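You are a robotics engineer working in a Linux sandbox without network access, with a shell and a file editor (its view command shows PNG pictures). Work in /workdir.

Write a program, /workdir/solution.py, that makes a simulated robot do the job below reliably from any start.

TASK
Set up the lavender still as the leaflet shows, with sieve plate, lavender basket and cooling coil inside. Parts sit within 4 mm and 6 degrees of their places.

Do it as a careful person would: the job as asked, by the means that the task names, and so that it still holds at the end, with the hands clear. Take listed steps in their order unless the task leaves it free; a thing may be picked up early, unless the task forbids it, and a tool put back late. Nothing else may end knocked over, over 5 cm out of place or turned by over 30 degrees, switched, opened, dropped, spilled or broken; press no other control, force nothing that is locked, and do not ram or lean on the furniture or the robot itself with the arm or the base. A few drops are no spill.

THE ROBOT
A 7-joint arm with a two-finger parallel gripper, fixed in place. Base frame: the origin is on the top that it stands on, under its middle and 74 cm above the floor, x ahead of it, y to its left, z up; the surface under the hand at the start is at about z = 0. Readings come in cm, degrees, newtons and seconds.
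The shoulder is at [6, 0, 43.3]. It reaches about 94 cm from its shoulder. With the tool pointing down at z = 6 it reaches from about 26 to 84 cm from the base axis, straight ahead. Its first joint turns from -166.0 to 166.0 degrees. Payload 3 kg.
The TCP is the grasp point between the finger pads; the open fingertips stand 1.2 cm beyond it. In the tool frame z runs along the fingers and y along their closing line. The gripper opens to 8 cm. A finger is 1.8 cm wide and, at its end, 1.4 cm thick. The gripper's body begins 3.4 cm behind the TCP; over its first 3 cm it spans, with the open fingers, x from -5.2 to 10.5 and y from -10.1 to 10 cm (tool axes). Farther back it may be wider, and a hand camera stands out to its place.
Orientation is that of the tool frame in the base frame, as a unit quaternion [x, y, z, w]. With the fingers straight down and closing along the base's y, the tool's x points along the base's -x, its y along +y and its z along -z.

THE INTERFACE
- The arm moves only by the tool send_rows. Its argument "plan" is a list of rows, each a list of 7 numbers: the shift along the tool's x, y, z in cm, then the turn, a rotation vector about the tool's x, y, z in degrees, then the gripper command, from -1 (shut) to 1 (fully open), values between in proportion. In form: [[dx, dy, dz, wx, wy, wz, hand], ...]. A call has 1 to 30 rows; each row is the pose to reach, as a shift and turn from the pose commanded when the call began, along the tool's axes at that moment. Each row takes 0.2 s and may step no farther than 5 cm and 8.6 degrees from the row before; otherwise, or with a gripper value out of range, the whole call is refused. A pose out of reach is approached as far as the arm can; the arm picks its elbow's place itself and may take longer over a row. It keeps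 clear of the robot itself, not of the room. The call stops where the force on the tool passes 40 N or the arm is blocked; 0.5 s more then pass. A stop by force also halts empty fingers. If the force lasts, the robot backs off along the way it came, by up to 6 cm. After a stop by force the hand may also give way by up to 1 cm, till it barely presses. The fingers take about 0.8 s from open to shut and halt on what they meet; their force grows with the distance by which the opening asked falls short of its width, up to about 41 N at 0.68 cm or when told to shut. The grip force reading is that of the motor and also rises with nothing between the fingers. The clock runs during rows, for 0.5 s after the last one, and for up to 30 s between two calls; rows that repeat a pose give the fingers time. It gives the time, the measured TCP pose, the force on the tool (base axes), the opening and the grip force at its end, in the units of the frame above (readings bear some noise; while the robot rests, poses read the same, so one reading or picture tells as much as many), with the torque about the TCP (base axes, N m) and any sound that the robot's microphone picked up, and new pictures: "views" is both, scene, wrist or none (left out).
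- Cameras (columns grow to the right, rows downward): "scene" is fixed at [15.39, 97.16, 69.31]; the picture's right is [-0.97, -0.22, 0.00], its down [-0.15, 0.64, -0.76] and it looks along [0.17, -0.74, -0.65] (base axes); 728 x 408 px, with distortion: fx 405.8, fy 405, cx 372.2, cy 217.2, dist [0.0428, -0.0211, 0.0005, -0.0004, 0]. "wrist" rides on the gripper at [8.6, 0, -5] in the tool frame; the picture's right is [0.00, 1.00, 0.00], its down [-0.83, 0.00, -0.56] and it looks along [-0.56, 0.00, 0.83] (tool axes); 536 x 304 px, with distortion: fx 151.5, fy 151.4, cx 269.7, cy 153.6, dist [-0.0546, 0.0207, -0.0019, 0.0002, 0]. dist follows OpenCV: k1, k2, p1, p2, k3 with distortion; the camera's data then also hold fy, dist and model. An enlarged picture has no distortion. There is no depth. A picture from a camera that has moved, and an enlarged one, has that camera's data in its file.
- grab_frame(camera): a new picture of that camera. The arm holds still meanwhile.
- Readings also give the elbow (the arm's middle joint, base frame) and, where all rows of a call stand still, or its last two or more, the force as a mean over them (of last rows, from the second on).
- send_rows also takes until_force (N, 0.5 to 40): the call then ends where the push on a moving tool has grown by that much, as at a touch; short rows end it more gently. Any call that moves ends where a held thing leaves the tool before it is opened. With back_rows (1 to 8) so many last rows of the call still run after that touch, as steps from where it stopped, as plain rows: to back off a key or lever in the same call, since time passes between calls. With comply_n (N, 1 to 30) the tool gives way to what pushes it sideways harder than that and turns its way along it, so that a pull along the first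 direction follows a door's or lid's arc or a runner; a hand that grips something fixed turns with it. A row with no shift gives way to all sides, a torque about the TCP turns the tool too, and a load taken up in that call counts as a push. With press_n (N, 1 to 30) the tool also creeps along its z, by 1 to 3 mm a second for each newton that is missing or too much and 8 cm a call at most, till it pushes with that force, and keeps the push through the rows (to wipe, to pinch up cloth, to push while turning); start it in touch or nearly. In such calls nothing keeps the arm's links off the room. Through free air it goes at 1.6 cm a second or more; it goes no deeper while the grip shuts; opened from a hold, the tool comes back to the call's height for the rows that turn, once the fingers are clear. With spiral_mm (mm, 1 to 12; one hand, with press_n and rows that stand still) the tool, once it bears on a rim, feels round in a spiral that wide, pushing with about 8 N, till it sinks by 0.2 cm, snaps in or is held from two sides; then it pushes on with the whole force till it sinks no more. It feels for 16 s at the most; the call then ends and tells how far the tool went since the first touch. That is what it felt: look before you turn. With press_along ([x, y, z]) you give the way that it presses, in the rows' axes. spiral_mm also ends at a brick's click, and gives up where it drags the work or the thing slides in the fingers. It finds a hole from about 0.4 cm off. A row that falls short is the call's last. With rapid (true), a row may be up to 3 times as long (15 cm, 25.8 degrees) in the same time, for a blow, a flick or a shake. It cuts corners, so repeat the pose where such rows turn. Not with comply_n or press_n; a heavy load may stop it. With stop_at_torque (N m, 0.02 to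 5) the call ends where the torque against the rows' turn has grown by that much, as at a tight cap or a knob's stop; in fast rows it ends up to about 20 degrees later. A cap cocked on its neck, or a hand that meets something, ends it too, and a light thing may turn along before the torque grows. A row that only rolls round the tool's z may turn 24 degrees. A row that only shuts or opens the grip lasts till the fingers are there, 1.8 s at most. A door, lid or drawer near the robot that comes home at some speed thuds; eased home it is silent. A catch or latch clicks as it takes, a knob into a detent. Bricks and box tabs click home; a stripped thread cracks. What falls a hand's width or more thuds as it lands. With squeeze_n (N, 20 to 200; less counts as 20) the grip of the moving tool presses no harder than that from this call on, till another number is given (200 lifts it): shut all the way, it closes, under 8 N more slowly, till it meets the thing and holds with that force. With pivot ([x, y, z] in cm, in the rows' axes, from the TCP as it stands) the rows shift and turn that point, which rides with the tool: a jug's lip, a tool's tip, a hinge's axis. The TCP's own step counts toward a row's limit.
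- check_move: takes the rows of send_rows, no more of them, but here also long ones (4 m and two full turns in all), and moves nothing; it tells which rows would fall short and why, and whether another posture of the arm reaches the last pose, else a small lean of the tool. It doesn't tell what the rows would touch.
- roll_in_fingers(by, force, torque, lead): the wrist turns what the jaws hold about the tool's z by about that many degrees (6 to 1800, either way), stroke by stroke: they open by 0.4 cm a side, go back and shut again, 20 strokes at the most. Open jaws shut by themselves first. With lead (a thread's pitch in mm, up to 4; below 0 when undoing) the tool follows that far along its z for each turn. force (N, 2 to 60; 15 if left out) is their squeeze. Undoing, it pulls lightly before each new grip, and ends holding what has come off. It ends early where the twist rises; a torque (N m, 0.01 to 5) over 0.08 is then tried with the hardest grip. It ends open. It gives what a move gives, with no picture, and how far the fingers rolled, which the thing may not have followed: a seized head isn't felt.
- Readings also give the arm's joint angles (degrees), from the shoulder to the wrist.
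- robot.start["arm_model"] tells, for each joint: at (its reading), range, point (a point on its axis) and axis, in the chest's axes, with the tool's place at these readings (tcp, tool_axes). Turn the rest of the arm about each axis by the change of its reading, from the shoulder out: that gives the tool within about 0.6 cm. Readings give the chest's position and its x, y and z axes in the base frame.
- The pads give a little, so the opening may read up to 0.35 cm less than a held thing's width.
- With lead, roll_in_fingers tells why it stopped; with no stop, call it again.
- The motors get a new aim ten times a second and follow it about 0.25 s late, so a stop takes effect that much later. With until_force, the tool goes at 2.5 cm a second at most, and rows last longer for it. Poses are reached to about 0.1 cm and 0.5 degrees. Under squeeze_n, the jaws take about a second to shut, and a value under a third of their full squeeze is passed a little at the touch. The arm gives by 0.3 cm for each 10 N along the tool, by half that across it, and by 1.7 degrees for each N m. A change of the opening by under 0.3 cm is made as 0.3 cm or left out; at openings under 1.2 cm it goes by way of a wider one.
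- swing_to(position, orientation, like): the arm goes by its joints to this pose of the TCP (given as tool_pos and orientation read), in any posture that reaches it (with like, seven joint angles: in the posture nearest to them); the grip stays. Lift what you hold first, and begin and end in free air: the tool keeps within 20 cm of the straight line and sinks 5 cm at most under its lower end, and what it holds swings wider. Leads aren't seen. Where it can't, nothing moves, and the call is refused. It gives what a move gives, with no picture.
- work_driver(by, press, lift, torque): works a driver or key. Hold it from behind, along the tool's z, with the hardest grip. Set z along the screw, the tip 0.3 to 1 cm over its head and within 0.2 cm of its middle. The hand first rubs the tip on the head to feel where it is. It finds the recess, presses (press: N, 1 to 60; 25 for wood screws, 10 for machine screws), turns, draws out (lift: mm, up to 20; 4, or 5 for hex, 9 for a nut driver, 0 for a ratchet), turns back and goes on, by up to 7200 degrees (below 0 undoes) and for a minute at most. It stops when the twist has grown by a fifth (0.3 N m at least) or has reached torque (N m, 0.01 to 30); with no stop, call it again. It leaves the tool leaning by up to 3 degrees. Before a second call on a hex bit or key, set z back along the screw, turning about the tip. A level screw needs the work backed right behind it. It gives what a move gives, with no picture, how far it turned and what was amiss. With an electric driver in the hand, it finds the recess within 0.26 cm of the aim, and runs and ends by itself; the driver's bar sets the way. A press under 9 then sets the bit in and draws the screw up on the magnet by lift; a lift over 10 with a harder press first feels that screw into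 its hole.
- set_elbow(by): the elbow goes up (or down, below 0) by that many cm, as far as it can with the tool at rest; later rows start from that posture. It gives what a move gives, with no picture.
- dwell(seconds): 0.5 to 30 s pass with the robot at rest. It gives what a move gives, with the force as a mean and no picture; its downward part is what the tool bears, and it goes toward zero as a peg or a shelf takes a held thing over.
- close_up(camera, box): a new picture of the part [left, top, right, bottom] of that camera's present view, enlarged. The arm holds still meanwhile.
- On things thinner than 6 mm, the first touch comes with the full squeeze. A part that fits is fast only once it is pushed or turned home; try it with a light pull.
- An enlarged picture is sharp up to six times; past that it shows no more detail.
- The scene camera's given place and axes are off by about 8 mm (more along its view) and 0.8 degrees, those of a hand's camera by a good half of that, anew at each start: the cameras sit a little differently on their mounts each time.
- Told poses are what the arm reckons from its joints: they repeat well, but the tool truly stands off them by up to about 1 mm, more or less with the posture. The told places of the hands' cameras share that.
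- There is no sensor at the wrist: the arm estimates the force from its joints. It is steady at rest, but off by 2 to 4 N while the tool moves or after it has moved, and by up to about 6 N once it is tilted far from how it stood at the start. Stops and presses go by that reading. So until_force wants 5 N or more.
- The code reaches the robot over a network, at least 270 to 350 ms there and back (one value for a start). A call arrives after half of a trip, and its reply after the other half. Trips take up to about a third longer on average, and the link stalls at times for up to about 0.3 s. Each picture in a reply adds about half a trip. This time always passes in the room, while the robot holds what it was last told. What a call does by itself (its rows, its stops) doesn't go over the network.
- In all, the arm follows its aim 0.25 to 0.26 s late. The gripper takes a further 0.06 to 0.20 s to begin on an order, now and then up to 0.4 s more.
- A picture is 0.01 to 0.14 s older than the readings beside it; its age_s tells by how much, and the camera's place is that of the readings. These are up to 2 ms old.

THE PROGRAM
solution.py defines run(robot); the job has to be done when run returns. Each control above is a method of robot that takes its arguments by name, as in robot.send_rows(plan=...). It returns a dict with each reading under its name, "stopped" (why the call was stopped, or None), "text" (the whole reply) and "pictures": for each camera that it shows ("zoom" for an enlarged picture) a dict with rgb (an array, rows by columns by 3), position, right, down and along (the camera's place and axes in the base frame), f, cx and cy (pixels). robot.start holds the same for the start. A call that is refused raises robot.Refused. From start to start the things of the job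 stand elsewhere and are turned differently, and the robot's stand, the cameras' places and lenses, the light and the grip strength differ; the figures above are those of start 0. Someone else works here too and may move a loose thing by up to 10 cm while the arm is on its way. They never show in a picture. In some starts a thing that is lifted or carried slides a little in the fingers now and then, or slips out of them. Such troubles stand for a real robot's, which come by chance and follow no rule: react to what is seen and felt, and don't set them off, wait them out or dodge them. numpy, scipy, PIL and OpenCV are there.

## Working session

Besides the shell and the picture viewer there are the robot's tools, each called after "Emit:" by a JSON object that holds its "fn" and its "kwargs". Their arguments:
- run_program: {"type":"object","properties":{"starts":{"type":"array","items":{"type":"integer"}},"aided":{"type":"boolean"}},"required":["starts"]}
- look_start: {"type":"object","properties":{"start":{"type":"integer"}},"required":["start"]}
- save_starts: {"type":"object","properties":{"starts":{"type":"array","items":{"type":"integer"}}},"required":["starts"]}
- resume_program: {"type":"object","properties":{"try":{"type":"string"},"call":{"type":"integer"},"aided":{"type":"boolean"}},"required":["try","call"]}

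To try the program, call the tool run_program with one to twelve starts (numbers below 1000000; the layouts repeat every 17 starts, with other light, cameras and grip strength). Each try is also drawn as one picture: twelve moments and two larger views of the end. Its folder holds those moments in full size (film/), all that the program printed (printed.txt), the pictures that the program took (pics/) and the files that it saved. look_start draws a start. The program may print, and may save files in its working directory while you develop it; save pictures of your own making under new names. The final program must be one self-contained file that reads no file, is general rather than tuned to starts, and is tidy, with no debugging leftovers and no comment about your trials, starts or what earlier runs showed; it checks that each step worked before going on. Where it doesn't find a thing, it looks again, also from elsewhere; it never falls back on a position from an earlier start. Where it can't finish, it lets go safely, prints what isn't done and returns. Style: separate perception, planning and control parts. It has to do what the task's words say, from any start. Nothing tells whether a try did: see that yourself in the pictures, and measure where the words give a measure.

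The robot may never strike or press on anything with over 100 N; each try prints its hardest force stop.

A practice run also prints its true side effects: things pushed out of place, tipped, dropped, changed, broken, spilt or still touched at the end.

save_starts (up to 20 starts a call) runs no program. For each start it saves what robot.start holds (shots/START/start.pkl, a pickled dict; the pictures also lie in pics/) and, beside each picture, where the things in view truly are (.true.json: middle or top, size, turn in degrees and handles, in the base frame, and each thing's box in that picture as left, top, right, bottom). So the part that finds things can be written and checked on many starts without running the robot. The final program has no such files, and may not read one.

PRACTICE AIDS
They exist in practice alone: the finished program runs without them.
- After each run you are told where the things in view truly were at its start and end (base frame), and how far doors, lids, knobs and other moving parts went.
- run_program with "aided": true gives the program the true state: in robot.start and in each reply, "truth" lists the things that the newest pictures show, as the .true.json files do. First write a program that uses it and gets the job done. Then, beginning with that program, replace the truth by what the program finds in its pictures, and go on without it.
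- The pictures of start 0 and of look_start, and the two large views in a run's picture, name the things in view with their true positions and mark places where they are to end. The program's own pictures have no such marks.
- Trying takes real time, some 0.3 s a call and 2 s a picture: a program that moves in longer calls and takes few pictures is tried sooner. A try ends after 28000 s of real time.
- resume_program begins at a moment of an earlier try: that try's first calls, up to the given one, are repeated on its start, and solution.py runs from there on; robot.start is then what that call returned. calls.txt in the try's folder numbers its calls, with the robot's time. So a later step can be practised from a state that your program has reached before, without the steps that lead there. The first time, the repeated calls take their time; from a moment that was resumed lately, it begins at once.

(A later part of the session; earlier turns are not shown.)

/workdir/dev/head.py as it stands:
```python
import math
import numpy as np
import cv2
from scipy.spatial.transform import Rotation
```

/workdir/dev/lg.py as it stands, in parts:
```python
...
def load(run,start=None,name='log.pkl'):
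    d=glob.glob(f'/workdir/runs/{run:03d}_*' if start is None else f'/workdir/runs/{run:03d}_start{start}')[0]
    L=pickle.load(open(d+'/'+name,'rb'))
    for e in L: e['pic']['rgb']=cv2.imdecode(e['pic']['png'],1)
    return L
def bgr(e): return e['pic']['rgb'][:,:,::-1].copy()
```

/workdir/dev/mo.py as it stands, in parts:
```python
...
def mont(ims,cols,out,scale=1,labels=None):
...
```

```bash
cd /workdir && cat src/c_shapes.py src/e_fit.py
```

```text
# ======================================================================
# Shapes: they give their edges, stop rays and tell distances
# ======================================================================

TABLE, COPPER, BRASS, STEEL, WHITE, IRON, PURPLE, BLUE, WOOD, CLAY, GLASS, HAND = range(12)


class Lathe:
    """A turned shape. The outline runs out along the bottom, up the outside and down the inside,
    as (radius, height) pairs; a material among them holds from the next pair on."""

    def __init__(self, *outline, at=None, rims=True):
        corners, materials, material = [], [], None
        for item in outline:
            if isinstance(item, tuple):
                corners.append(item)
                materials.append(material)
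            else:
                material = item
        self.at = np.eye(4) if at is None else at
        self.rims = rims
        self.start = np.array(corners, float)
        self.step = np.roll(self.start, -1, axis=0) - self.start
        self.materials = np.array(materials)
        real = self.start[:, 0] + np.abs(self.step[:, 0]) > 0
        self.start, self.step, self.materials = self.start[real], self.step[real], self.materials[real]
        self.length = np.linalg.norm(self.step, axis=1)
        self.normal = self.step[:, ::-1] * [1, -1] / self.length[:, None]
        radii, heights = np.array(corners, float).T
        self.middle = apply(self.at, [0, 0, (heights.min() + heights.max()) / 2])
        self.reach = math.hypot(radii.max(), np.ptp(heights) / 2)

    def edges(self, eye, spacing):
        """Points on the rims and the outline as seen from `eye`, their tangents, and directions off the surface."""
        out, bearing = math.hypot(eye[0], eye[1]), math.atan2(eye[1], eye[0])
        rows = []
        for k, ((r, z), normal) in enumerate(zip(self.start, self.normal)):
            if self.rims and r > 0:
                a = np.linspace(0, 2 * np.pi, max(8, int(2 * np.pi * r / spacing)), endpoint=False)
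                sight = np.stack([out * np.cos(a - bearing) - r, np.full(len(a), eye[2] - z)], axis=1)
                before = self.normal[k - 1]
                faces, faced = sight @ normal > 0, sight @ before > 0
                marked = normal @ before < 0.88 or self.materials[k] != self.materials[k - 1]
                convex = self.step[k] @ before < 0
                a = a[(faces & faced & marked) | ((faces != faced) & convex)]
                rows.append(self._ring(a, (r, z), None, unit(normal + before)))
            if normal[0] > 0.05 and out > 1e-6:
                cosine = (r - normal[1] * (eye[2] - z) / normal[0]) / out
                count = int(self.length[k] / spacing + 0.5)
                if abs(cosine) < 1 and count:
                    line = self.start[k] + np.outer((np.arange(count) + 0.5) / count, self.step[k])
                    for side in (-1, 1):
                        a = np.full(count, bearing + side * math.acos(cosine))
                        rows.append(self._ring(a, line.T, unit(self.step[k]), normal))
        return np.concatenate(rows) if rows else np.zeros((0, 3, 3))

    @staticmethod
    def _ring(a, place, direction, off):
        def spun(rz):
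            return np.stack([rz[0] * np.cos(a), rz[0] * np.sin(a), rz[1] + 0 * a], axis=1)
        tangent = np.stack([-np.sin(a), np.cos(a), 0 * a], axis=1) if direction is None else spun(direction)
        return np.stack([spun(place), tangent, spun(off)], axis=1)

    def cast(self, origins, rays):
        """Where each ray first meets the shape, in ray lengths, and the material there."""
        (r0, z0), (dr, dz) = self.start.T, self.step.T
        a = np.sum(rays[:, :2] ** 2, axis=1)[:, None]
        b = np.sum(rays[:, :2] * origins[:, :2], axis=1)[:, None]
        c = np.sum(origins[:, :2] ** 2, axis=1)[:, None]
        height = origins[:, 2:] - z0
        l0, l1 = dr * height + dz * r0, dr * rays[:, 2:]
        best = np.full(l0.shape, np.inf)
        with np.errstate(invalid="ignore", divide="ignore"):
            root = np.abs(dz) * np.sqrt(dz ** 2 * (b * b - a * c) + a * l0 ** 2 - 2 * b * l0 * l1 + c * l1 ** 2 + 1e-12)
            square, half = dz ** 2 * a - l1 ** 2, l0 * l1 - dz ** 2 * b
            for t in ((half + root) / square, (half - root) / square):
                r, z = np.sqrt(np.abs(a * t * t + 2 * b * t + c)) - r0, height + t * rays[:, 2:]
                share = (r * dr + z * dz) / self.length ** 2
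                hit = (t > 0) & (t < best) & (share >= 0) & (share <= 1) & (np.abs(r * dz - z * dr) < 1e-3)
                best = np.where(hit, t, best)
        first = best.argmin(axis=1)
        return best[np.arange(len(best)), first], self.materials[first]

    def distance(self, points):
        """Distance from the surface, negative within the material."""
        r = np.hypot(points[:, 0], points[:, 1])[:, None] - self.start[:, 0]
        z = points[:, 2:] - self.start[:, 1]
        dr, dz = self.step.T
        share = np.clip((r * dr + z * dz) / self.length ** 2, 0, 1)
        distance = np.hypot(r - share * dr, z - share * dz).min(axis=1)
        crossings = ((z < 0) != (z < dz)) & ((r * dz - z * dr) * dz < 0)
        return np.where(crossings.sum(axis=1) % 2 == 1, -distance, distance)

    def surface(self, spacing):
        rings = []
        for start, step, length in zip(self.start, self.step, self.length):
            count = math.ceil(length / spacing)
            for r, z in start + np.outer(np.arange(count) / count, step):
                a = np.linspace(0, 2 * np.pi, math.ceil(2 * np.pi * r / spacing) + 1, endpoint=False)
                rings.append(np.stack([r * np.cos(a), r * np.sin(a), z + 0 * a], axis=1))
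        return np.concatenate(rings)


def tube(material, radius, a, b):
    length = np.linalg.norm(np.subtract(b, a))
    return Lathe(material, (0, 0), (radius, 0), (radius, length), (0, length),
                 at=frame(a, swing(UP, np.subtract(b, a))), rims=False)


class Box:
    def __init__(self, material, x, y, z, at=None):
        low, high = np.sort([x, y, z], axis=1).T
        self.material, self.half = material, (high - low) / 2
        self.at = (np.eye(4) if at is None else at) @ frame((low + high) / 2)
        self.middle, self.reach = self.at[:3, 3], np.linalg.norm(self.half)

    def edges(self, eye, spacing):
        rows = []
        for k in range(3):
            count = max(1, int(2 * self.half[k] / spacing))
            along = np.eye(3)[k]
            for signs in ((1, 1), (1, -1), (-1, 1), (-1, -1)):
                off = np.insert(np.array(signs, float), k, 0)
                line = off * self.half + np.outer((np.arange(count) + 0.5) / count * 2 - 1, along * self.half)
                if np.any((eye - line[0]) * off > 0):
                    rows.append(np.stack([line, along + 0 * line, unit(off) + 0 * line], axis=1))
        return np.concatenate(rows) if rows else np.zeros((0, 3, 3))

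    def cast(self, origins, rays):
        with np.errstate(divide="ignore", invalid="ignore"):
            a, b = (-self.half - origins) / rays, (self.half - origins) / rays
        enter, leave = np.minimum(a, b).max(axis=1), np.maximum(a, b).min(axis=1)
        return np.where((enter < leave) & (leave > 0), np.maximum(enter, 0), np.inf), np.full(len(rays), self.material)

    def distance(self, points):
        beyond = np.abs(points) - self.half
        return np.linalg.norm(np.maximum(beyond, 0), axis=1) + np.minimum(beyond.max(axis=1), 0)

    def surface(self, spacing):
        axes = [np.linspace(-h, h, math.ceil(2 * h / spacing) + 1) for h in self.half]
        faces = [np.meshgrid(*[axis[[0, -1]] if k == flat else axis for k, axis in enumerate(axes)]) for flat in range(3)]
        return np.concatenate([np.stack(face, axis=-1).reshape(-1, 3) for face in faces])


class Body:
    """Shapes that are fixed to each other."""

    def __init__(self, *shapes):
        self.shapes = shapes
        self._surfaces = {}
        low = np.min([s.middle - s.reach for s in shapes], axis=0)
        high = np.max([s.middle + s.reach for s in shapes], axis=0)
        self.middle = (low + high) / 2
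        self.reach = max(np.linalg.norm(s.middle - self.middle) + s.reach for s in shapes)

    def edges(self, eye, spacing):
        """The edge points that the body itself does not hide from `eye`, and their tangents."""
        rows = []
        for shape in self.shapes:
            found = shape.edges(apply(inverse(shape.at), eye), spacing) @ shape.at[:3, :3].T
            found[:, 0] += shape.at[:3, 3]
            rows.append(found)
        points, tangents, off = np.concatenate(rows).transpose(1, 0, 2)
        lifted = points + 0.02 * off
        seen = self.cast(lifted, eye - lifted)[0] > 1
        return points[seen], tangents[seen]

    def cast(self, origins, rays):
        origins = np.broadcast_to(origins, rays.shape)
        first, material = np.full(len(rays), np.inf), np.full(len(rays), -1)
        directions = unit(rays)
        for shape in self.shapes:
            offset = shape.middle - origins
            aside = np.sum(offset ** 2, axis=1) - np.sum(offset * directions, axis=1) ** 2
            near = np.flatnonzero(aside < shape.reach ** 2)
            if len(near):
                t, what = shape.cast(apply(inverse(shape.at), origins[near]), rays[near] @ shape.at[:3, :3])
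                closer = t < first[near]
                first[near[closer]], material[near[closer]] = t[closer], what[closer]
        return first, material

    def clearance(self, points, limit):
        """The distance of the nearest of the points, but no more than `limit`."""
        points = points[np.sum((points - self.middle) ** 2, axis=1) < (self.reach + limit) ** 2]
        for shape in self.shapes:
            near = points[np.sum((points - shape.middle) ** 2, axis=1) < (shape.reach + max(limit, 0)) ** 2]
            if len(near):
                limit = min(limit, shape.distance(apply(inverse(shape.at), near)).min())
        return limit

    def surface(self, spacing):
        if spacing not in self._surfaces:
            self._surfaces[spacing] = np.concatenate([apply(s.at, s.surface(spacing)) for s in self.shapes])
        return self._surfaces[spacing]


# ======================================================================
# Perception: fitting shapes to the edges in pictures
# ======================================================================

class View:
    """An undistorted picture with the camera pose that came with it."""

    def __init__(self, picture, tool=None, opening=None):
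        self.rgb = np.asarray(picture["rgb"])
        self.image = cv2.GaussianBlur(self.rgb.astype(np.float32), (0, 0), 0.8)
        u, _, v = np.linalg.svd(np.array([picture["right"], picture["down"], picture["along"]], float).T)
        self.told = frame(picture["position"], u @ v)
        self.camera = self.told
        self.f, self.centre = float(picture["f"]), np.array([picture["cx"], picture["cy"]], float)
        self.size = np.array(self.rgb.shape[1::-1])
        self.tool, self.opening = tool, opening

    def project(self, seen):
        """Pixels of points that are given in the camera's frame."""
        return self.f * seen[..., :2] / np.maximum(seen[..., 2:], 0.1) + self.centre

    def pixels(self, points):
        return self.project(apply(inverse(self.camera), points))

    def within(self, pixels, border=0):
        return np.all((pixels >= border) & (pixels <= self.size - 1 - border), axis=-1)

    def rays(self, pixels):
        flat = (np.asarray(pixels, float) - self.centre) / self.f
        return np.concatenate([flat, np.ones(flat.shape[:-1] + (1,))], axis=-1) @ self.camera[:3, :3].T

    def sample(self, pixels, layer=None):
        """Interpolated values at a two-dimensional array of pixels."""
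        layer = self.image if layer is None else layer
        return cv2.remap(layer, pixels.astype(np.float32), None, cv2.INTER_LINEAR, borderMode=cv2.BORDER_REPLICATE)


class Outline:
    """The edges that a body would show in a view; `screens` are (body, pose) pairs that may hide them."""

    def __init__(self, view, camera, body, pose, screens=(), spacing=4.0):
        self.view = view
        eye = apply(inverse(pose), camera[:3, 3])
        step = spacing * max(np.linalg.norm(eye - body.middle) - body.reach / 3, 3.0) / view.f
        points, tangents = body.edges(eye, step)
        relative = inverse(camera) @ pose
        seen = apply(relative, points)
        keep = np.flatnonzero((seen[:, 2] > 1) & view.within(view.project(seen), 3))
        for screen, at in screens:
            own, lens = apply(inverse(at) @ pose, points[keep]), apply(inverse(at), camera[:3, 3])
            keep = keep[screen.cast(own + 0.03 * unit(lens - own), lens - own)[0] > 1]
        self.points = points[keep]
        self.pixels = view.project(seen[keep])
        along = view.project(apply(relative, self.points + 0.01 * tangents[keep])) - self.pixels
        self.normals = unit(along)[:, ::-1] * [1, -1]

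    def profiles(self, span):
        """The strength of the picture's edges across the outline, from -span to span pixels."""
        across = np.arange(-span - 1, span + 2)[None, :, None] * self.normals[:, None]
        along = self.normals[:, None, ::-1] * [1.5, -1.5]
        strip = sum(self.view.sample(self.pixels[:, None] + across + k * along) for k in (-1, 0, 1)) / 3
        change = np.linalg.norm(strip[:, 2:] - strip[:, :-2], axis=2)
        return change / (0.5 + strip[:, 1:-1].mean(axis=2) / 255)

    def match(self, span):
        """Find the picture's edge beside each point; sets `offsets`, `targets` and `weights`."""
        self.offsets, self.weights = np.zeros(len(self.points)), np.zeros(len(self.points))
        if len(self.points):
            strength = self.profiles(span + 1)
            left, mid, right = strength[:, :-2], strength[:, 1:-1], strength[:, 2:]
            steps = np.arange(-span, span + 1)
            merit = np.where((mid >= left) & (mid > right), mid / (mid + EDGE_CONTRAST), 0)
            best = np.arange(len(mid)), np.argmax(merit * np.exp(-(steps / (1.2 * span)) ** 2), axis=1)
            curve = np.minimum(left[best] - 2 * mid[best] + right[best], -1e-6)
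            self.offsets = steps[best[1]] + np.clip(0.5 * (left[best] - right[best]) / curve, -0.5, 0.5)
            self.weights = np.clip(2 * merit[best] - 0.3, 0, 1)
        self.targets = self.pixels + self.offsets[:, None] * self.normals
        return self

    def misses(self, relative):
        """How far the points lie from their edges if the body stands at `relative` to the camera."""
        return np.sum((self.view.project(apply(relative, self.points)) - self.targets) * self.normals, axis=1)

    def support(self, tolerance=1.3):
        """For each point, how well an edge of the picture bears it out."""
        return np.minimum(self.weights * 2, 1) * (np.abs(self.offsets) < tolerance)


EDGE_CONTRAST = 22.0


def fit_edges(sightings, slack, spans=(10, 6, 4, 3, 2), spacing=4.0):
    """Adjust parameters, which start at zero, until outlines lie on their pictures' edges.

    `sightings(parameters)` lists (view, camera pose, body, body pose, screens); `slack` tells how far
    each parameter is expected to be off. Gives the parameters and the last outlines."""
    slack = np.asarray(slack, float)
    values = np.zeros(len(slack))

    def outlines_at(span):
        return [Outline(*sighting, spacing=spacing).match(span) for sighting in sightings(values)]

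    for span in spans:
        outlines = outlines_at(span)

        def misses(trial):
            return np.concatenate([o.misses(inverse(s[1]) @ s[3]) for o, s in zip(outlines, sightings(trial))])

        miss = misses(values)
        slopes = np.stack([(misses(values + step) - miss) / 1e-3 for step in np.eye(len(slack)) * 1e-3], axis=1)
        trust = np.concatenate([o.weights for o in outlines]) / 4
        change = np.zeros(len(slack))
        for scale in np.geomspace(span, max(span / 5, 0.5), 6):
            weights = trust / (1 + ((miss + slopes @ change) / scale) ** 2) ** 2
            normal = slopes.T @ (slopes * weights[:, None]) + np.diag(slack ** -2)
            change = -np.linalg.solve(normal, slopes.T @ (weights * miss) + values / slack ** 2)
        values = values + change
    return values, outlines_at(2)


def nudged(pose, values, about=(0, 0, 0)):
    """The pose shifted and turned, along the outer axes, about one of its own points."""
    pivot = apply(pose, about)
    return frame(pivot + values[:3], rotation_of(values[3:6])) @ frame(-pivot) @ pose


def support_of(outlines):
    support = np.concatenate([o.support() for o in outlines])
    return float(support.mean()) if len(support) > 15 else 0.0
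```

```bash
cd /workdir/dev && for f in common.py lg.py mo.py rect.py shapefit.py m0.py f1.py f2.py xlib.py xlib2.py e2.py e3.py e4.py; do echo "### $f"; cat $f; done; cat ../tab.py
```

```text
### common.py
import sys,pickle,time,json; sys.path.insert(0,'/workdir/dev')
exec(open('/workdir/dev/head.py').read())
for _f in ('a_math','b_kin','c_shapes','e_fit'): exec(open(f'/workdir/src/{_f}.py').read())
from lg import load,bgr,mont
np.set_printoptions(precision=2,suppress=True,linewidth=170)
def overlay(view,outs,s=2,crop=True):
    im=cv2.resize(view.rgb[:,:,::-1],None,fx=s,fy=s,interpolation=cv2.INTER_CUBIC)
    for o in outs:
        for p,k in zip(o.pixels,o.support()):
            x,y=((p+.5)*s-.5).round().astype(int); im[max(y-(s>1),0):y+1,max(x-(s>1),0):x+1]=(0,255,0) if k>.3 else (255,0,255)
    return im
def mkview(e): return View(e['pic'],frame(e['p'],e['R']),e['w'])
def truthof(L):
    T={}
    for e in L:
        for t in e['truth'] or []: T.setdefault(t['name'],t)
    return T
### lg.py
import pickle,cv2,numpy as np,sys,glob
sys.path.insert(0,'/workdir/dev')
from mo import mont
def load(run,start=None,name='log.pkl'):
    d=glob.glob(f'/workdir/runs/{run:03d}_*' if start is None else f'/workdir/runs/{run:03d}_start{start}')[0]
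    L=pickle.load(open(d+'/'+name,'rb'))
    for e in L: e['pic']['rgb']=cv2.imdecode(e['pic']['png'],1)
    return L
def bgr(e): return e['pic']['rgb'][:,:,::-1].copy()
### mo.py
import sys,cv2,numpy as np,glob
def mont(ims,cols,out,scale=1,labels=None):
    h=max(i.shape[0] for i in ims); w=max(i.shape[1] for i in ims); L=[]
    for k,i in enumerate(ims):
        c=np.zeros((h,w,3),np.uint8); c[:i.shape[0],:i.shape[1]]=i
        if scale!=1: c=cv2.resize(c,None,fx=scale,fy=scale,interpolation=cv2.INTER_CUBIC if scale>1 else cv2.INTER_AREA)
        if labels: cv2.putText(c,str(labels[k]),(4,16),0,.55,(0,0,0),3); cv2.putText(c,str(labels[k]),(4,16),0,.55,(0,255,255),1)
        L.append(c)
    while len(L)%cols: L.append(np.zeros_like(L[0]))
    cv2.imwrite(out,np.vstack([np.hstack(L[i:i+cols]) for i in range(0,len(L),cols)]))
if __name__=='__main__':
    f=sys.argv[3:]; mont([cv2.imread(a) for a in f],int(sys.argv[1]),'v/a.png',float(sys.argv[2]),[a.split('/')[-1][:-4] for a in f])
### rect.py
import sys; sys.path.insert(0,'/workdir/dev')
from lg import *; from kk import *
def camT(p): return frame(p['position'],np.array([p['right'],p['down'],p['along']]).T)
def rect(e,O,U,V,ur,vr,s,grid=True,C=None):
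    p=e['pic']; C=camT(p) if C is None else C
    u=np.arange(ur[0],ur[1],1/s); v=np.arange(vr[1],vr[0],-1/s)
    P=O+u[None,:,None]*U+v[:,None,None]*V
    q=apply(inverse(C),P); x=q[...,0]/q[...,2]*p['f']+p['cx']; y=q[...,1]/q[...,2]*p['f']+p['cy']
    im=cv2.remap(bgr(e),x.astype('f4'),y.astype('f4'),cv2.INTER_CUBIC)
    if grid:
        o=im.copy()
        for a in np.arange(np.ceil(ur[0]*2)/2,ur[1],.5):
            X=int(round((a-ur[0])*s)); cv2.line(o,(X,0),(X,o.shape[0]),(255,255,0) if a%1==0 else (255,0,0),1)
            if a%1==0: cv2.putText(im,'%d'%a,(X+2,12),0,.45,(0,0,255),1)
        for a in np.arange(np.ceil(vr[0]*2)/2,vr[1],.5):
            Y=int(round((vr[1]-a)*s)); cv2.line(o,(0,Y),(o.shape[1],Y),(255,255,0) if a%1==0 else (255,0,0),1)
            if a%1==0: cv2.putText(im,'%d'%a,(2,Y-2),0,.45,(0,0,255),1)
        im=cv2.addWeighted(im,.7,o,.3,0)
    return im
### shapefit.py
exec(open('/workdir/dev/common.py').read())
def tags(body,P):
    D=np.array([np.abs(s.distance(apply(inverse(s.at),P))) for s in body.shapes]); k=D.argmin(0); out=[]
    for i,s in enumerate(body.shapes):
        m=np.flatnonzero(k==i); p=apply(inverse(s.at),P[m])
        if isinstance(s,Box): out.append((m,p/s.half))
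        else:
            r=np.hypot(p[:,0],p[:,1])[:,None]-s.start[:,0]; z=p[:,2:]-s.start[:,1]; dr,dz=s.step.T
            sh=np.clip((r*dr+z*dz)/s.length**2,0,1); j=np.hypot(r-sh*dr,z-sh*dz).argmin(1)
            out.append((m,(j,sh[np.arange(len(j)),j],np.arctan2(p[:,1],p[:,0]))))
    return out
def untag(body,tg,n):
    P=np.zeros((n,3))
    for s,(m,t) in zip(body.shapes,tg):
        if not len(m): continue
        if isinstance(s,Box): p=t*s.half
        else:
            j,sh,a=t; rz=s.start[j]+sh[:,None]*s.step[j]; p=np.stack([rz[:,0]*np.cos(a),rz[:,0]*np.sin(a),rz[:,1]],1)
        P[m]=apply(s.at,p)
    return P
class Par(dict):
    """p(name, init, slack) -> current value"""
    def __init__(s): s.init={}; s.slack={}
    def __call__(s,n,v=0.,sl=.2):
        if n not in s: s[n]=np.array(v,float); s.init[n]=np.array(v,float); s.slack[n]=np.broadcast_to(sl,s[n].shape).astype(float)
        return s[n] if s[n].ndim else float(s[n])
    def vec(s,d=None): return np.concatenate([np.ravel((s if d is None else d)[k]) for k in s])
    def put(s,x):
        i=0
        for k in s: n=s[k].size; s[k]=x[i:i+n].reshape(s[k].shape).copy(); i+=n
def shapefit(sight,p,spans=(8,6,4,3,2,2),spacing=4.):
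    sight(p); x=p.vec(); x0=p.vec(p.init); sl=p.vec(p.slack)
    for span in spans:
        p.put(x); S=sight(p); O=[Outline(*s,spacing=spacing).match(span) for s in S]; TG=[tags(s[2],o.points) for s,o in zip(S,O)]
        def miss(x):
            p.put(x); r=[]
            for s,o,t in zip(sight(p),O,TG):
                P=untag(s[2],t,len(o.points)); r.append(np.sum((o.view.project(apply(inverse(s[1])@s[3],P))-o.targets)*o.normals,1))
            return np.concatenate(r)
        m=miss(x); J=np.stack([(miss(x+d)-m)/1e-3 for d in np.eye(len(x))*1e-3],1); tr=np.concatenate([o.weights for o in O])/4; c=np.zeros(len(x))
        for sc in np.geomspace(span,max(span/5,.5),6):
            w=tr/(1+((m+J@c)/sc)**2)**2; N=J.T@(J*w[:,None])+np.diag(sl**-2); c=-np.linalg.solve(N,J.T@(w*m)+(x-x0)/sl**2)
        x=x+c
    p.put(np.sqrt(np.diag(np.linalg.inv(N)))); p.sd=dict(p); p.put(x)
    return [Outline(*s,spacing=spacing).match(2) for s in sight(p)]
def show(p,pre=''):
    with np.printoptions(precision=3):
        for k in p:
            if k.startswith(pre): print(k,np.round(p[k],3),'sd %.3f'%np.max(p.sd[k]))
### m0.py
PROF={
'spirit burner':[BRASS,(0,0),(2.3,0),(2.5,.2),(2.5,2.2),STEEL,(.6,3.0),(.6,3.8),WHITE,(.3,3.8),(.3,4.4),(.2,4.5),(0,4.5)],
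'boiler':[COPPER,(0,0),(3.55,0),(3.85,.4),(3.85,.8),(4.65,.8),(4.65,1.2),(5,2.2),(5,3.3),(4.3,4.8),(2.9,5.8),BRASS,(2.92,6.2),(2.92,7.8),(2.72,7.8),COPPER,(2.62,7.6),(2.62,6.2),(2.05,6.2),(2.05,5.6),(3,4),(3,.4),(0,.4)],
'sieve plate':[STEEL,(0,0),(2.5,0),(2.5,.3),(.6,.3),(.6,2.3),(.5,2.4),(0,2.4)],
'short column':[BRASS,(2.3,0),(2.42,0),(2.55,.15),(2.55,1),(2.9,1),COPPER,(2.88,1.8),(2.85,7.5),(2.7,7.5),(2.62,7.3),(2.62,2),(2,2),(2,1.7),(2.3,1.7)],
'lavender basket':[PURPLE,(0,0),(2.25,0),STEEL,(2.25,3.8),(2.35,3.9),(2.3,4),PURPLE,(2.2,4),STEEL,(.6,4),(.6,7),(.5,7.1),(0,7.1)],
'onion dome':[BRASS,(2.3,0),(2.42,0),(2.55,.15),(2.55,1),(2.9,1),COPPER,(2.9,1.3),(3.45,1.9),(3.6,2.7),(3.45,3.5),(2.7,4.3),BRASS,(1.08,5.1),(1.08,7),(.8,7),COPPER,(.6,6.7),(.6,4.5),(2.3,3)],
'blue flask':[BLUE,(0,0),(2,0),(2.2,.2),(2.2,2.8),(1.15,4),(1.15,5.2),(.9,5.2),(.82,5),(.82,3.5),(0,3.5)],
'funnel':[WHITE,(.4,0),(.68,0),(.75,.1),(.75,1.4),(1.2,1.4),(2,2.6),(2,3.6),(1.65,3.6),(1.65,2.7),(.4,1.6)],
'tall cooler':[COPPER,(.4,0),(2.2,0),(2.35,.2),(2.35,.8),(2.85,.8),BRASS,(2.85,2.3),COPPER,(2.85,2.5),BRASS,(2.85,7.9),COPPER,(2.85,8.1),(2.85,10),(2.7,10),(2.6,9.8),(2.6,1.2),(.4,1.2)],
'thermometer':[STEEL,(0,0),(.2,0),(.3,.1),(.3,1.5),(1.7,1.5),(1.7,2.7),WHITE,(1.6,2.8),(0,2.8)],
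'cooling coil':[COPPER,(0,0),(.25,0),(.35,.1),BRASS,(.35,2.1),(1.2,2.6),(1.2,2.9),(.01,2.9),(.01,11),(2.5,11),(2.5,11.3),(1.08,11.3),(1.08,14),(.8,14),(.6,13.7),(.6,12),(0,12)],
'large ring':[IRON,(3.95,0),(5.15,0),(5.15,1),(4.05,1),(3.95,.9)],
'small ring':[IRON,(2.4,0),(3.85,0),(3.85,1),(2.5,1),(2.4,.9)],
}
### f1.py
exec(open('/workdir/dev/common.py').read()); exec(open('/workdir/dev/m0.py').read())
L=load(5); T=truthof(L)
V=[(e['tag'],mkview(e)) for e in L if e['cam']=='zoom' and e['tag'] in PROF]
B={n:Body(Lathe(*p)) for n,p in PROF.items()}
names=list(PROF)
def sight(x,free=False):
    M=nudged(np.eye(4),x[:6]); out=[]
    for n,v in V:
        c=np.array([*T[n]['centre'][:2],0.]); 
        if free: c[:2]+=x[6+2*names.index(n):8+2*names.index(n)]
        out.append((v,v.told@M,B[n],frame(c),()))
    return out
t=time.time()
x,o=fit_edges(sight,[.5]*3+[.5]*3,spans=(30,24,16,12,8,6,4,3)); print(x,time.time()-t,support_of(o))
x0=np.r_[x,np.zeros(2*len(names))]
x,o=fit_edges(lambda d:sight(x0+d,True),[.5]*6+[.03]*2*len(names),spans=(6,4,3,2)); x+=x0; print(x,support_of(o))
pickle.dump((x,names),open('/workdir/dev/f1.pkl','wb'))
S=list(zip(V,o))
for k in range(2): mont([overlay(v,[q],1)[:,88:448] for (n,v),q in S[k*15:k*15+15]],5,f'v/a{k}.png',1,[n+' %.2f'%support_of([q]) for (n,v),q in S[k*15:k*15+15]])
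### f2.py
exec(open('/workdir/dev/shapefit.py').read())
D={}
for s in (4,2,8):
    L=load(7,s); t=truthof(L)['still stand']; D[s]=(t,[mkview(e) for e in L if e['tag']=='stand'],[mkview(e) for e in L if e['tag']=='inner'])
def stand(p):
    h=p('board',1.8,.4); sh=[Box(WOOD,(-p('bx',17),p('bx')),(-p('by',8.5),p('by')),(0,h))]
    pr,pin=p('post r',.45,.1),p('pin r',.22,.1)
    for n,x,R,H,r in(('a',-8,5.7,8.9,2.65),('b',8,4.6,13.4,2.35)):
        x=p(n+'x',x); R=p(n+'R',R); H=p(n+'H',H,.5); S=p(n+'S',H-1.4,.5); r=p(n+'r',r); ro=p(n+'ro',r+.35); rh=p('ring h',.4)
        sh.append(Lathe(BRASS,(r,h),(ro,h),(ro,h+rh),(r+p('rc',.1,.05),h+rh),(r,h+rh-.15),at=shift(x)))
        for a in(90,210,330): sh.append(Lathe(IRON,(0,h),(pr,h),(pr,S),(pin,S),(pin,H-p('tip',.25,.1)),(p('tip r',.1,.05),H),(0,H),at=frame(level(a)*R+[x,0,0])))
    return Body(*sh)
def sight(p):
    B=stand(p); out=[]
    for s,(t,V,W) in D.items():
        M=nudged(np.eye(4),p(f'mount{s}',np.zeros(6),.6)); d=p(f'pose{s}',np.zeros(4),[.1,.1,.05,.5])
        P=frame([t['centre'][0]+d[0],t['centre'][1]+d[1],d[2]])@turn(z=t['yaw']+d[3])
        out+=[(v,v.told@M,B,P,()) for v in V+W]
    return out
if __name__=='__main__':
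    p=Par(); O=shapefit(sight,p,(16,12,10,8,6,4,3,2,2)); show(p); print([round(support_of([o]),2) for o in O])
    print([round(float(np.sqrt(np.mean(o.offsets[o.support()>.5]**2))),2) for o in O if len(o.offsets)>50])
    mont([overlay(o.view,[o],1) for o in O[:6]],3,'v/a.png')
    pickle.dump({k:v for k,v in p.items()},open('/workdir/dev/f2.pkl','wb'))
### xlib.py
import numpy as np, pickle, os, time, cv2
from scipy.spatial.transform import Rotation as Rot
CAM_P=np.array([8.6,0,-5.]); 
def unit(v): v=np.asarray(v,float); return v/np.linalg.norm(v)
def down(yaw, tilt=0.):
    """yaw: direction in which the camera looks (deg); tilt>0: fingers point outwards along it"""
    R0=np.array([[-1,0,0],[0,1,0],[0,0,-1.]])
    return Rot.from_euler('z',yaw,degrees=True).as_matrix()@Rot.from_euler('y',-tilt,degrees=True).as_matrix()@R0
class X:
    def __init__(s,robot):
        s.r=robot; s.log=[]; s.upd(robot.start); s.pc=s.p.copy(); s.Rc=s.R.copy(); s.g=1.
        s.truth={}; s.note(robot.start,'start')
    def upd(s,r):
        if 'tool_pos' in r:
            s.last=r; s.p=np.array(r['tool_pos'],float); s.R=Rot.from_quat(r['orientation']).as_matrix()
    def note(s,r,tag):
        for t in (r.get('truth') or []): s.truth[t['name']]=t
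        for c,p in (r.get('pictures') or {}).items():
            q=dict(p); q['png']=cv2.imencode('.png',q.pop('rgb'))[1]
            s.log.append(dict(tag=tag,cam=c,pic=q,p=s.p.copy(),R=s.R.copy(),q=s.last.get('joint angles'),w=s.last.get('gripper_width'),truth=r.get('truth')))
    def move(s,p,R=None,g=None,step=4.,ang=7.,hold=2,**kw):
        R=s.Rc if R is None else R; p=np.asarray(p,float); g=s.g if g is None else g
        s.g=g
        rv=Rot.from_matrix(s.Rc.T@R).as_rotvec(degrees=True); d=p-s.pc
        n=max(1,int(np.ceil(max(np.linalg.norm(d)/step,np.linalg.norm(rv)/ang))))
        p0,R0=s.pc.copy(),s.Rc.copy()
        W=[(p0+d*k/n,R0@Rot.from_rotvec(rv*k/n,degrees=True).as_matrix()) for k in range(1,n+1)]
        W+= [W[-1]]*hold
        for i in range(0,len(W),30):
            ch=W[i:i+30]
            rows=[[*(s.Rc.T@(a-s.pc)),*Rot.from_matrix(s.Rc.T@b).as_rotvec(degrees=True),g] for a,b in ch]
            r=s.r.send_rows(plan=[[float(v) for v in row] for row in rows],views='none',**kw); s.upd(r)
            s.pc,s.Rc=ch[-1][0].copy(),ch[-1][1].copy()
            if r['stopped'] or np.linalg.norm(s.p-s.pc)>.6:
                print('STOP',r['stopped'],s.p,s.pc,r['text']); s.pc,s.Rc=s.p.copy(),s.R.copy(); return r
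        return r
    def shot(s,tag,cam='wrist'):
        r=s.r.grab_frame(camera=cam); s.upd(r); s.note(r,tag); return r['pictures'][cam]
    def zoom(s,tag,P,size,cam='wrist'):
        if cam=='wrist':
            c=s.p+s.R@CAM_P; A=s.R@np.array([[0,1,0],[-.826,0,-.5637],[-.5637,0,.826]]).T; pic=s.r.start['pictures'].get('wrist'); W,H=536,304
        else:
            pic=s.r.start['pictures']['scene']; c=pic['position']; A=np.array([pic['right'],pic['down'],pic['along']]).T; W,H=728,408
        v=A.T@(np.asarray(P)-c); u=pic['f']*v[:2]/v[2]+[pic['cx'],pic['cy']]
        h=max(H/12,pic['f']*size/2/v[2]); w=h*W/H
        u=np.clip(u,[w,h],[W-w,H-h])
        r=s.r.close_up(camera=cam,box=[int(u[0]-w),int(u[1]-h),int(u[0]+w),int(u[1]+h)]); s.upd(r); s.note(r,tag); return r['pictures']['zoom']
    def lookpose(s,P,yaw,tilt,dist):
        R=down(yaw,tilt); a=R@np.array([-.5637,0,.826])
        return np.asarray(P)-a*dist-R@CAM_P,R
    def save(s,name='log.pkl'):
        pickle.dump(s.log,open(name,'wb'))
### xlib2.py
def best_q(K,T,near=None):
    Q=K.postures(T,2.)
    if not len(Q): return None
    F=K.frames(Q)
    c=np.abs(Q[:,2])*.5+np.abs(Q[:,4])*.1+np.maximum(0,15-K.margin(Q))*10
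    if near is not None: c+=np.abs(Q-near).sum(1)*.05
    return Q[np.argmin(c)]
def xswing(x,p,R):
    K=Kinematics(x.r.start); q0=np.array(x.last['joint angles']); q=best_q(K,frame(p,R),q0)
    t0=x.last['clock']
    if q is None: print('no posture',p); return None
    try: r=x.r.swing_to(position=[float(v) for v in p],orientation=[float(v) for v in Rot.from_matrix(R).as_quat()],like=[float(v) for v in q])
    except x.r.Refused as e:
        print('refused',e,p,q0,q.round()); return x.move(p,R)
    x.upd(r); x.pc,x.Rc=np.array(p,float),R.copy()
    print('swing',q0.round(),'->',q.round(),'got',r['joint angles'],'err',(x.p-p).round(2),'%.2f'%gap(frame(p,R),frame(x.p,x.R))[1],'t=%.1f'%(r['clock']-t0),r['stopped'])
    return r
def grip(x,g,n=1,**kw):
    x.g=g; r=x.r.send_rows(plan=[[0,0,0,0,0,0,g]]*n,views='none',**kw); x.upd(r); return r
def wid(w): return w/4-1
### e2.py
def run(robot):
    x=X(robot)
    x.move(x.p+[0,0,6])
    T=dict(x.truth)
    order=sorted([n for n in T if n not in('leaflet','oil phial','lavender plant','parts board')],key=lambda n:-np.arctan2(T[n]['centre'][1],T[n]['centre'][0]))
    for n in order:
        t=T[n]; c=np.array(t['centre']); sz=max(t['size'])
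        az=np.degrees(np.arctan2(c[1],c[0]-6)); r=np.hypot(c[0]-6,c[1])
        yaw=az if r>45 else az+90
        if r<45 and az>50: yaw=az+110
        d=np.array([np.cos(np.radians(yaw)),np.sin(np.radians(yaw)),0])
        R=down(yaw)
        for back,h in ((0,24),(19,23)):
            cam=np.array([c[0],c[1],h+(4 if sz>15 else 0)])-d*back
            p=cam-R@CAM_P
            if np.hypot(p[0]-6,p[1])<27: p[:2]=[6,0]+unit(p[:2]-[6,0])*27
            x.move([*x.pc[:2],max(x.pc[2],24)],hold=0)
            x.move([*p[:2],24],R,hold=0)
            x.move(p,R)
            x.zoom(n,c,sz*1.25 if sz<15 else 14)
            x.shot(n)
    x.save()
### e3.py
def run(robot):
    x=X(robot); np.set_printoptions(precision=2,suppress=True,linewidth=150)
    x.move(x.p+[0,0,10])
    T=dict(x.truth); S=robot.start['pictures']['scene']['position']
    G={'spirit burner':(1.7,5),'boiler':(7.2,6.4),'sieve plate':(1.9,1.2),'short column':(6.2,5.8),'lavender basket':(6.4,1.2),'onion dome':(6.5,2.2),
       'large ring':(1.35,1.4),'small ring':(1.35,1.4),'funnel':(3.2,4),'tall cooler':(8.8,5.8),'cooling coil':(13.3,2.2),'thermometer':(2.2,3.4),'swan neck':(7.6,1.3)}
    for n,(gz,w) in G.items():
        t=T[n]; c=np.array(t['centre']); az=heading(c-[6,0,0]); yaw=az; p=np.array([c[0],c[1],gz])
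        if n in('short column','boiler','spirit burner'): yaw=0
        if n=='boiler': yaw=0
        if n=='tall cooler': yaw=-90
        if 'ring' in n:
            a=t['yaw']+(0 if n=='large ring' else 0); yaw=az
            p+=level(az+90)*(4.25 if n=='large ring' else 3.1)
        if n=='swan neck': yaw=t['yaw']
        if n=='cooling coil': yaw=t['yaw']+90
        R=down(yaw)
        xswing(x,[p[0],p[1],32],R)
        x.move(p+[0,0,3],R,g=min(1,wid(w+2.5))); x.move(p,R,step=1,until_force=10)
        r=grip(x,-1,squeeze_n=30); print(n,r['gripper_width'],r['grip_force'],r['force'],r['text'].split('\n')[-1])
        x.move(p+[0,0,2],step=1); x.move([p[0],p[1],34]); r=robot.dwell(seconds=.5); print('  held',r['gripper_width'],r['mean force'] if 'mean force' in r else r['force'],r['wrist_torque'])
        r=robot.close_up(camera='wrist',box=[90,100,450,304]); x.note(r,n)
        P=np.array([20,52,42.]); d=S-P; el=math.degrees(math.atan2(d[2],np.hypot(d[0],d[1])))
        for tl in (el+4,el+50):
            Rp=down(heading(d),tl)
            if n=='swan neck': Rp=Rp@rotation_of((0,0,90))
            xswing(x,P,Rp)
            mid=x.p+x.R@R.T@(c-p)
            x.zoom(n,mid,max(t['size'])*1.15 if n!='swan neck' else 13,'scene')
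        xswing(x,[p[0],p[1],34],R)
        x.move(p+[0,0,2]); x.move(p+[0,0,.02],step=.5); r=grip(x,min(1,wid(w+2))); x.move(p+[0,0,3],step=1); x.move([p[0],p[1],32])
    x.save()
### e4.py
def hop(x,T,maxd=50):
    K=Kinematics(x.r.start); q0=np.array(x.last['joint angles']); q=best_q(K,T,q0)
    if q is None or K.margin(q)<4 or abs(q[2])>50: print('skip',T[:3,3],q); return None
    n=int(np.ceil(np.abs((q-q0)*[1,1,1,1,1,1,.5]).max()/maxd))
    for k in range(1,n+1):
        qq=q0+(q-q0)*k/n; F=K.tool(qq)
        r=x.r.swing_to(position=F[:3,3].tolist(),orientation=Rot.from_matrix(F[:3,:3]).as_quat().tolist(),like=qq.tolist()); x.upd(r)
        if r['stopped']: print(r['text']); raise SystemExit
    x.pc,x.Rc=T[:3,3].copy(),T[:3,:3].copy(); return r
def box(x,tag,b):
    r=x.r.close_up(camera='wrist',box=b); x.note(r,tag)
def run(robot):
    x=X(robot); np.set_printoptions(precision=2,suppress=True,linewidth=150)
    x.move([*x.p[:2],42])
    az=list(range(-105,100,34))
    if x.p[1]>0: az=az[::-1]
    for a in az:
        hop(x,tool_down(np.array([6,0,42])+level(a)*43,a,-14))
        box(x,'inner',[134,0,402,152]); box(x,'outer',[134,76,402,228]); box(x,'wide',[0,0,536,304])
    t=x.truth['still stand']; c=np.array([*t['centre'][:2],0.]); ax=level(t['yaw']); a0=heading(c-[6,0,0])
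    hop(x,tool_down(np.array([6,0,38])+level(a0)*40,a0,0))
    box(x,'fingers',[170,170,370,283]); grip(x,-.7); box(x,'fingers',[200,180,340,259]); grip(x,1)
    for yaw,tilt,off,h,side in ((0,-15,0,33,0),(75,0,6,26,1),(75,0,16,24,-1),(150,0,10,26,-1),(205,0,14,26,1),(205,15,5,30,-1),(150,-15,4,30,1),(-70,0,8,26,-1),(-70,10,16,25,1),(0,-20,-3,27,1)):
        P=c+ax*8*side+[0,0,6]; R=tool_down([0,0,0],a0+yaw,tilt)[:3,:3]
        p=np.array([P[0],P[1],h])-level(a0+yaw)*off-R@CAM_P
        r=np.hypot(p[0]-6,p[1]); p[:2]=[6,0]+unit(p[:2]-[6,0])*np.clip(r,32,42)
        if hop(x,frame(p,R)) is None: continue
        x.zoom('stand',P,17)
    hop(x,tool_down(np.array([6,0,26])+level(a0)*38,a0,0))
    if robot.start['tool_pos'][1]>28:
        for d in ([.03,0,0],[.03,0,0],[.03,0,0],[-.03,0,0],[-.03,0,0],[-.1,0,0],[0,.03,0],[0,.03,0],[0,-.05,0],[0,0,.03],[0,0,-.05],[0,0,-.5],[0,0,-.5],[0,0,2]):
            r=x.move(x.pc+d,hold=0); print(d,x.p-x.pc,vector_of(x.R@x.Rc.T),r['force'])
        for d in ([.2,0,0],[0,.2,0],[0,0,.2],[0,0,.2],[0,0,-.2],[0,0,-.2],[-.3,0,0]):
            r=x.move(x.pc,rotation_of(d)@x.Rc,hold=0); print(d,x.p-x.pc,vector_of(x.R@x.Rc.T),r['force'])
    x.save()
import json,pickle,numpy as np
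T={}
for s in range(17):
    d={}
    for c in ['scene','wrist']:
        for t in json.load(open(f'shots/{s}/pics/000_{c}.true.json'))['things']: d[t['name']]=t
    T[s]=d
    st=pickle.load(open(f'shots/{s}/start.pkl','rb'))
    print(s,st['tool_pos'],st['orientation'],st['pictures']['scene']['position'],st['pictures']['wrist']['f'],st['pictures']['wrist']['rgb'].shape,st['chest position'],len(d))
names=list(T[0])
allnames=set(n for s in T for n in T[s]); print(allnames-set(names))
for n in names:
    print(n)
    for s in T:
        if n in T[s]:
            t=T[s][n]; c=t['centre']
            print('  ',s,c,'r=%.0f a=%.0f'%(np.hypot(c[0],c[1]),np.degrees(np.arctan2(c[1],c[0]))),t['size'],t['yaw'],t['tilt'],t['foot_top_z'],{k:v for k,v in t.items() if k not in('name','centre','size','yaw','tilt','foot_top_z','box')} or '')
```

View /workdir/start0/pics/000_scene.png

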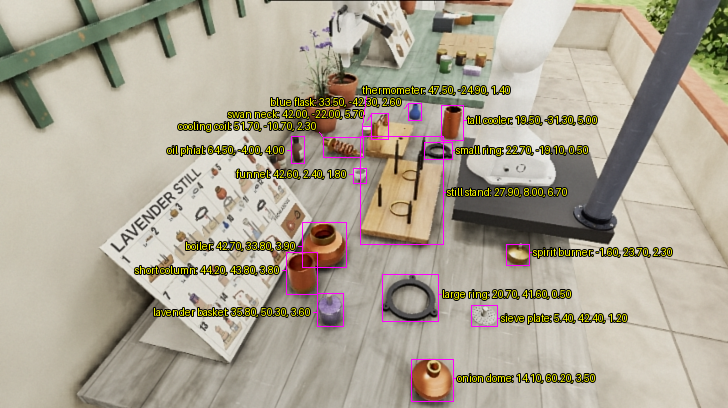

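```bash
cd /workdir && sed -i "s/(-p('bx',17),p('bx')),(-p('by',8.5),p('by'))/(-p('lx',17),p('lx')),(-p('ly',8.5),p('ly'))/; s/h=p('board',1.8,.4)/h=p('board',2.0,.3)/; s/(('a',-8,5.7,8.9,2.65),('b',8,4.6,13.4,2.35))/(('a',-7,5.8,9.3,2.68),('b',9,4.6,13.4,2.38))/; s/p('ring h',.4)/p('ring h',.65)/; s/p('pin r',.22,.1)/p('pin r',.25,.1)/" dev/f2.py && time python3 dev/f2.py; ls runs/003_start6/pics
```

```text
board 2.096 sd 0.032
lx 16.991 sd 0.008
ly 8.487 sd 0.005
post r 0.451 sd 0.002
pin r 0.456 sd 0.005
ax -7.004 sd 0.006
aR 5.805 sd 0.004
aH 9.482 sd 0.036
aS 8.014 sd 0.042
ar 2.705 sd 0.009
aro 3.011 sd 0.005
ring h 0.812 sd 0.014
rc 0.015 sd 0.009
tip 0.613 sd 0.035
tip r 0.124 sd 0.007
bx 9.009 sd 0.007
bR 4.607 sd 0.003
bH 13.491 sd 0.034
bS 12.04 sd 0.035
br 2.406 sd 0.009
bro 2.713 sd 0.004
mount4 [-0.183 -0.354  0.796  0.185 -0.259 -0.091] sd 0.024
pose4 [ 0.081 -0.026 -0.012  0.221] sd 0.031
mount2 [ 0.196  0.121  0.309 -0.381  0.192  0.293] sd 0.029
pose2 [-0.048 -0.136 -0.004 -0.151] sd 0.032
mount8 [ 0.145  0.316 -0.487 -0.458 -0.071 -0.133] sd 0.033
pose8 [-0.047  0.088  0.027 -0.19 ] sd 0.034
[0.91, 0.89, 0.92, 0.94, 0.92, 0.89, 0.89, 0.0, 0.59, 0.76, 0.91, 0.83, 0.85, 0.0, 0.93, 0.88, 0.91, 0.91, 0.91, 0.95, 0.0, 0.0, 0.67, 0.79, 0.91, 0.91, 0.77, 0.95, 0.87, 0.91, 0.95, 0.89, 0.89, 0.9, 0.93, 0.77, 0.64, 0.0]
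[0.45, 0.4, 0.27, 0.38, 0.4, 0.39, 0.34, 0.75, 0.53, 0.41, 0.49, 0.61, 0.35, 0.39, 0.35, 0.4, 0.4, 0.36, 0.55, 0.46, 0.42, 0.67, 0.32, 0.45, 0.42, 0.37, 0.67, 0.54, 0.51, 0.53, 0.74]
000_scene.json
000_scene.png
000_wrist.json
000_wrist.png
001_zoom.json
001_zoom.png
002_zoom.json
002_zoom.png
003_zoom.json
003_zoom.png
004_zoom.json
004_zoom.png
005_zoom.json
005_zoom.png
real	0m9.763s
user	0m10.811s
sys	0m0.244s
```

```bash
cd /workdir && cat > dev/t.py <<'E'
exec(open('/workdir/dev/common.py').read())
L=load(7,2); V=[e for e in L if e['tag']=='stand']
print(len(V))
mont([bgr(e) for e in V[1:5]],2,'v/a.png',1.6)
mont([cv2.imread(f'runs/003_start6/pics/00{k}_zoom.png') for k in (1,2,3,4)],2,'v/b.png',1.5)
E
python3 dev/t.py
```

```text
6
```

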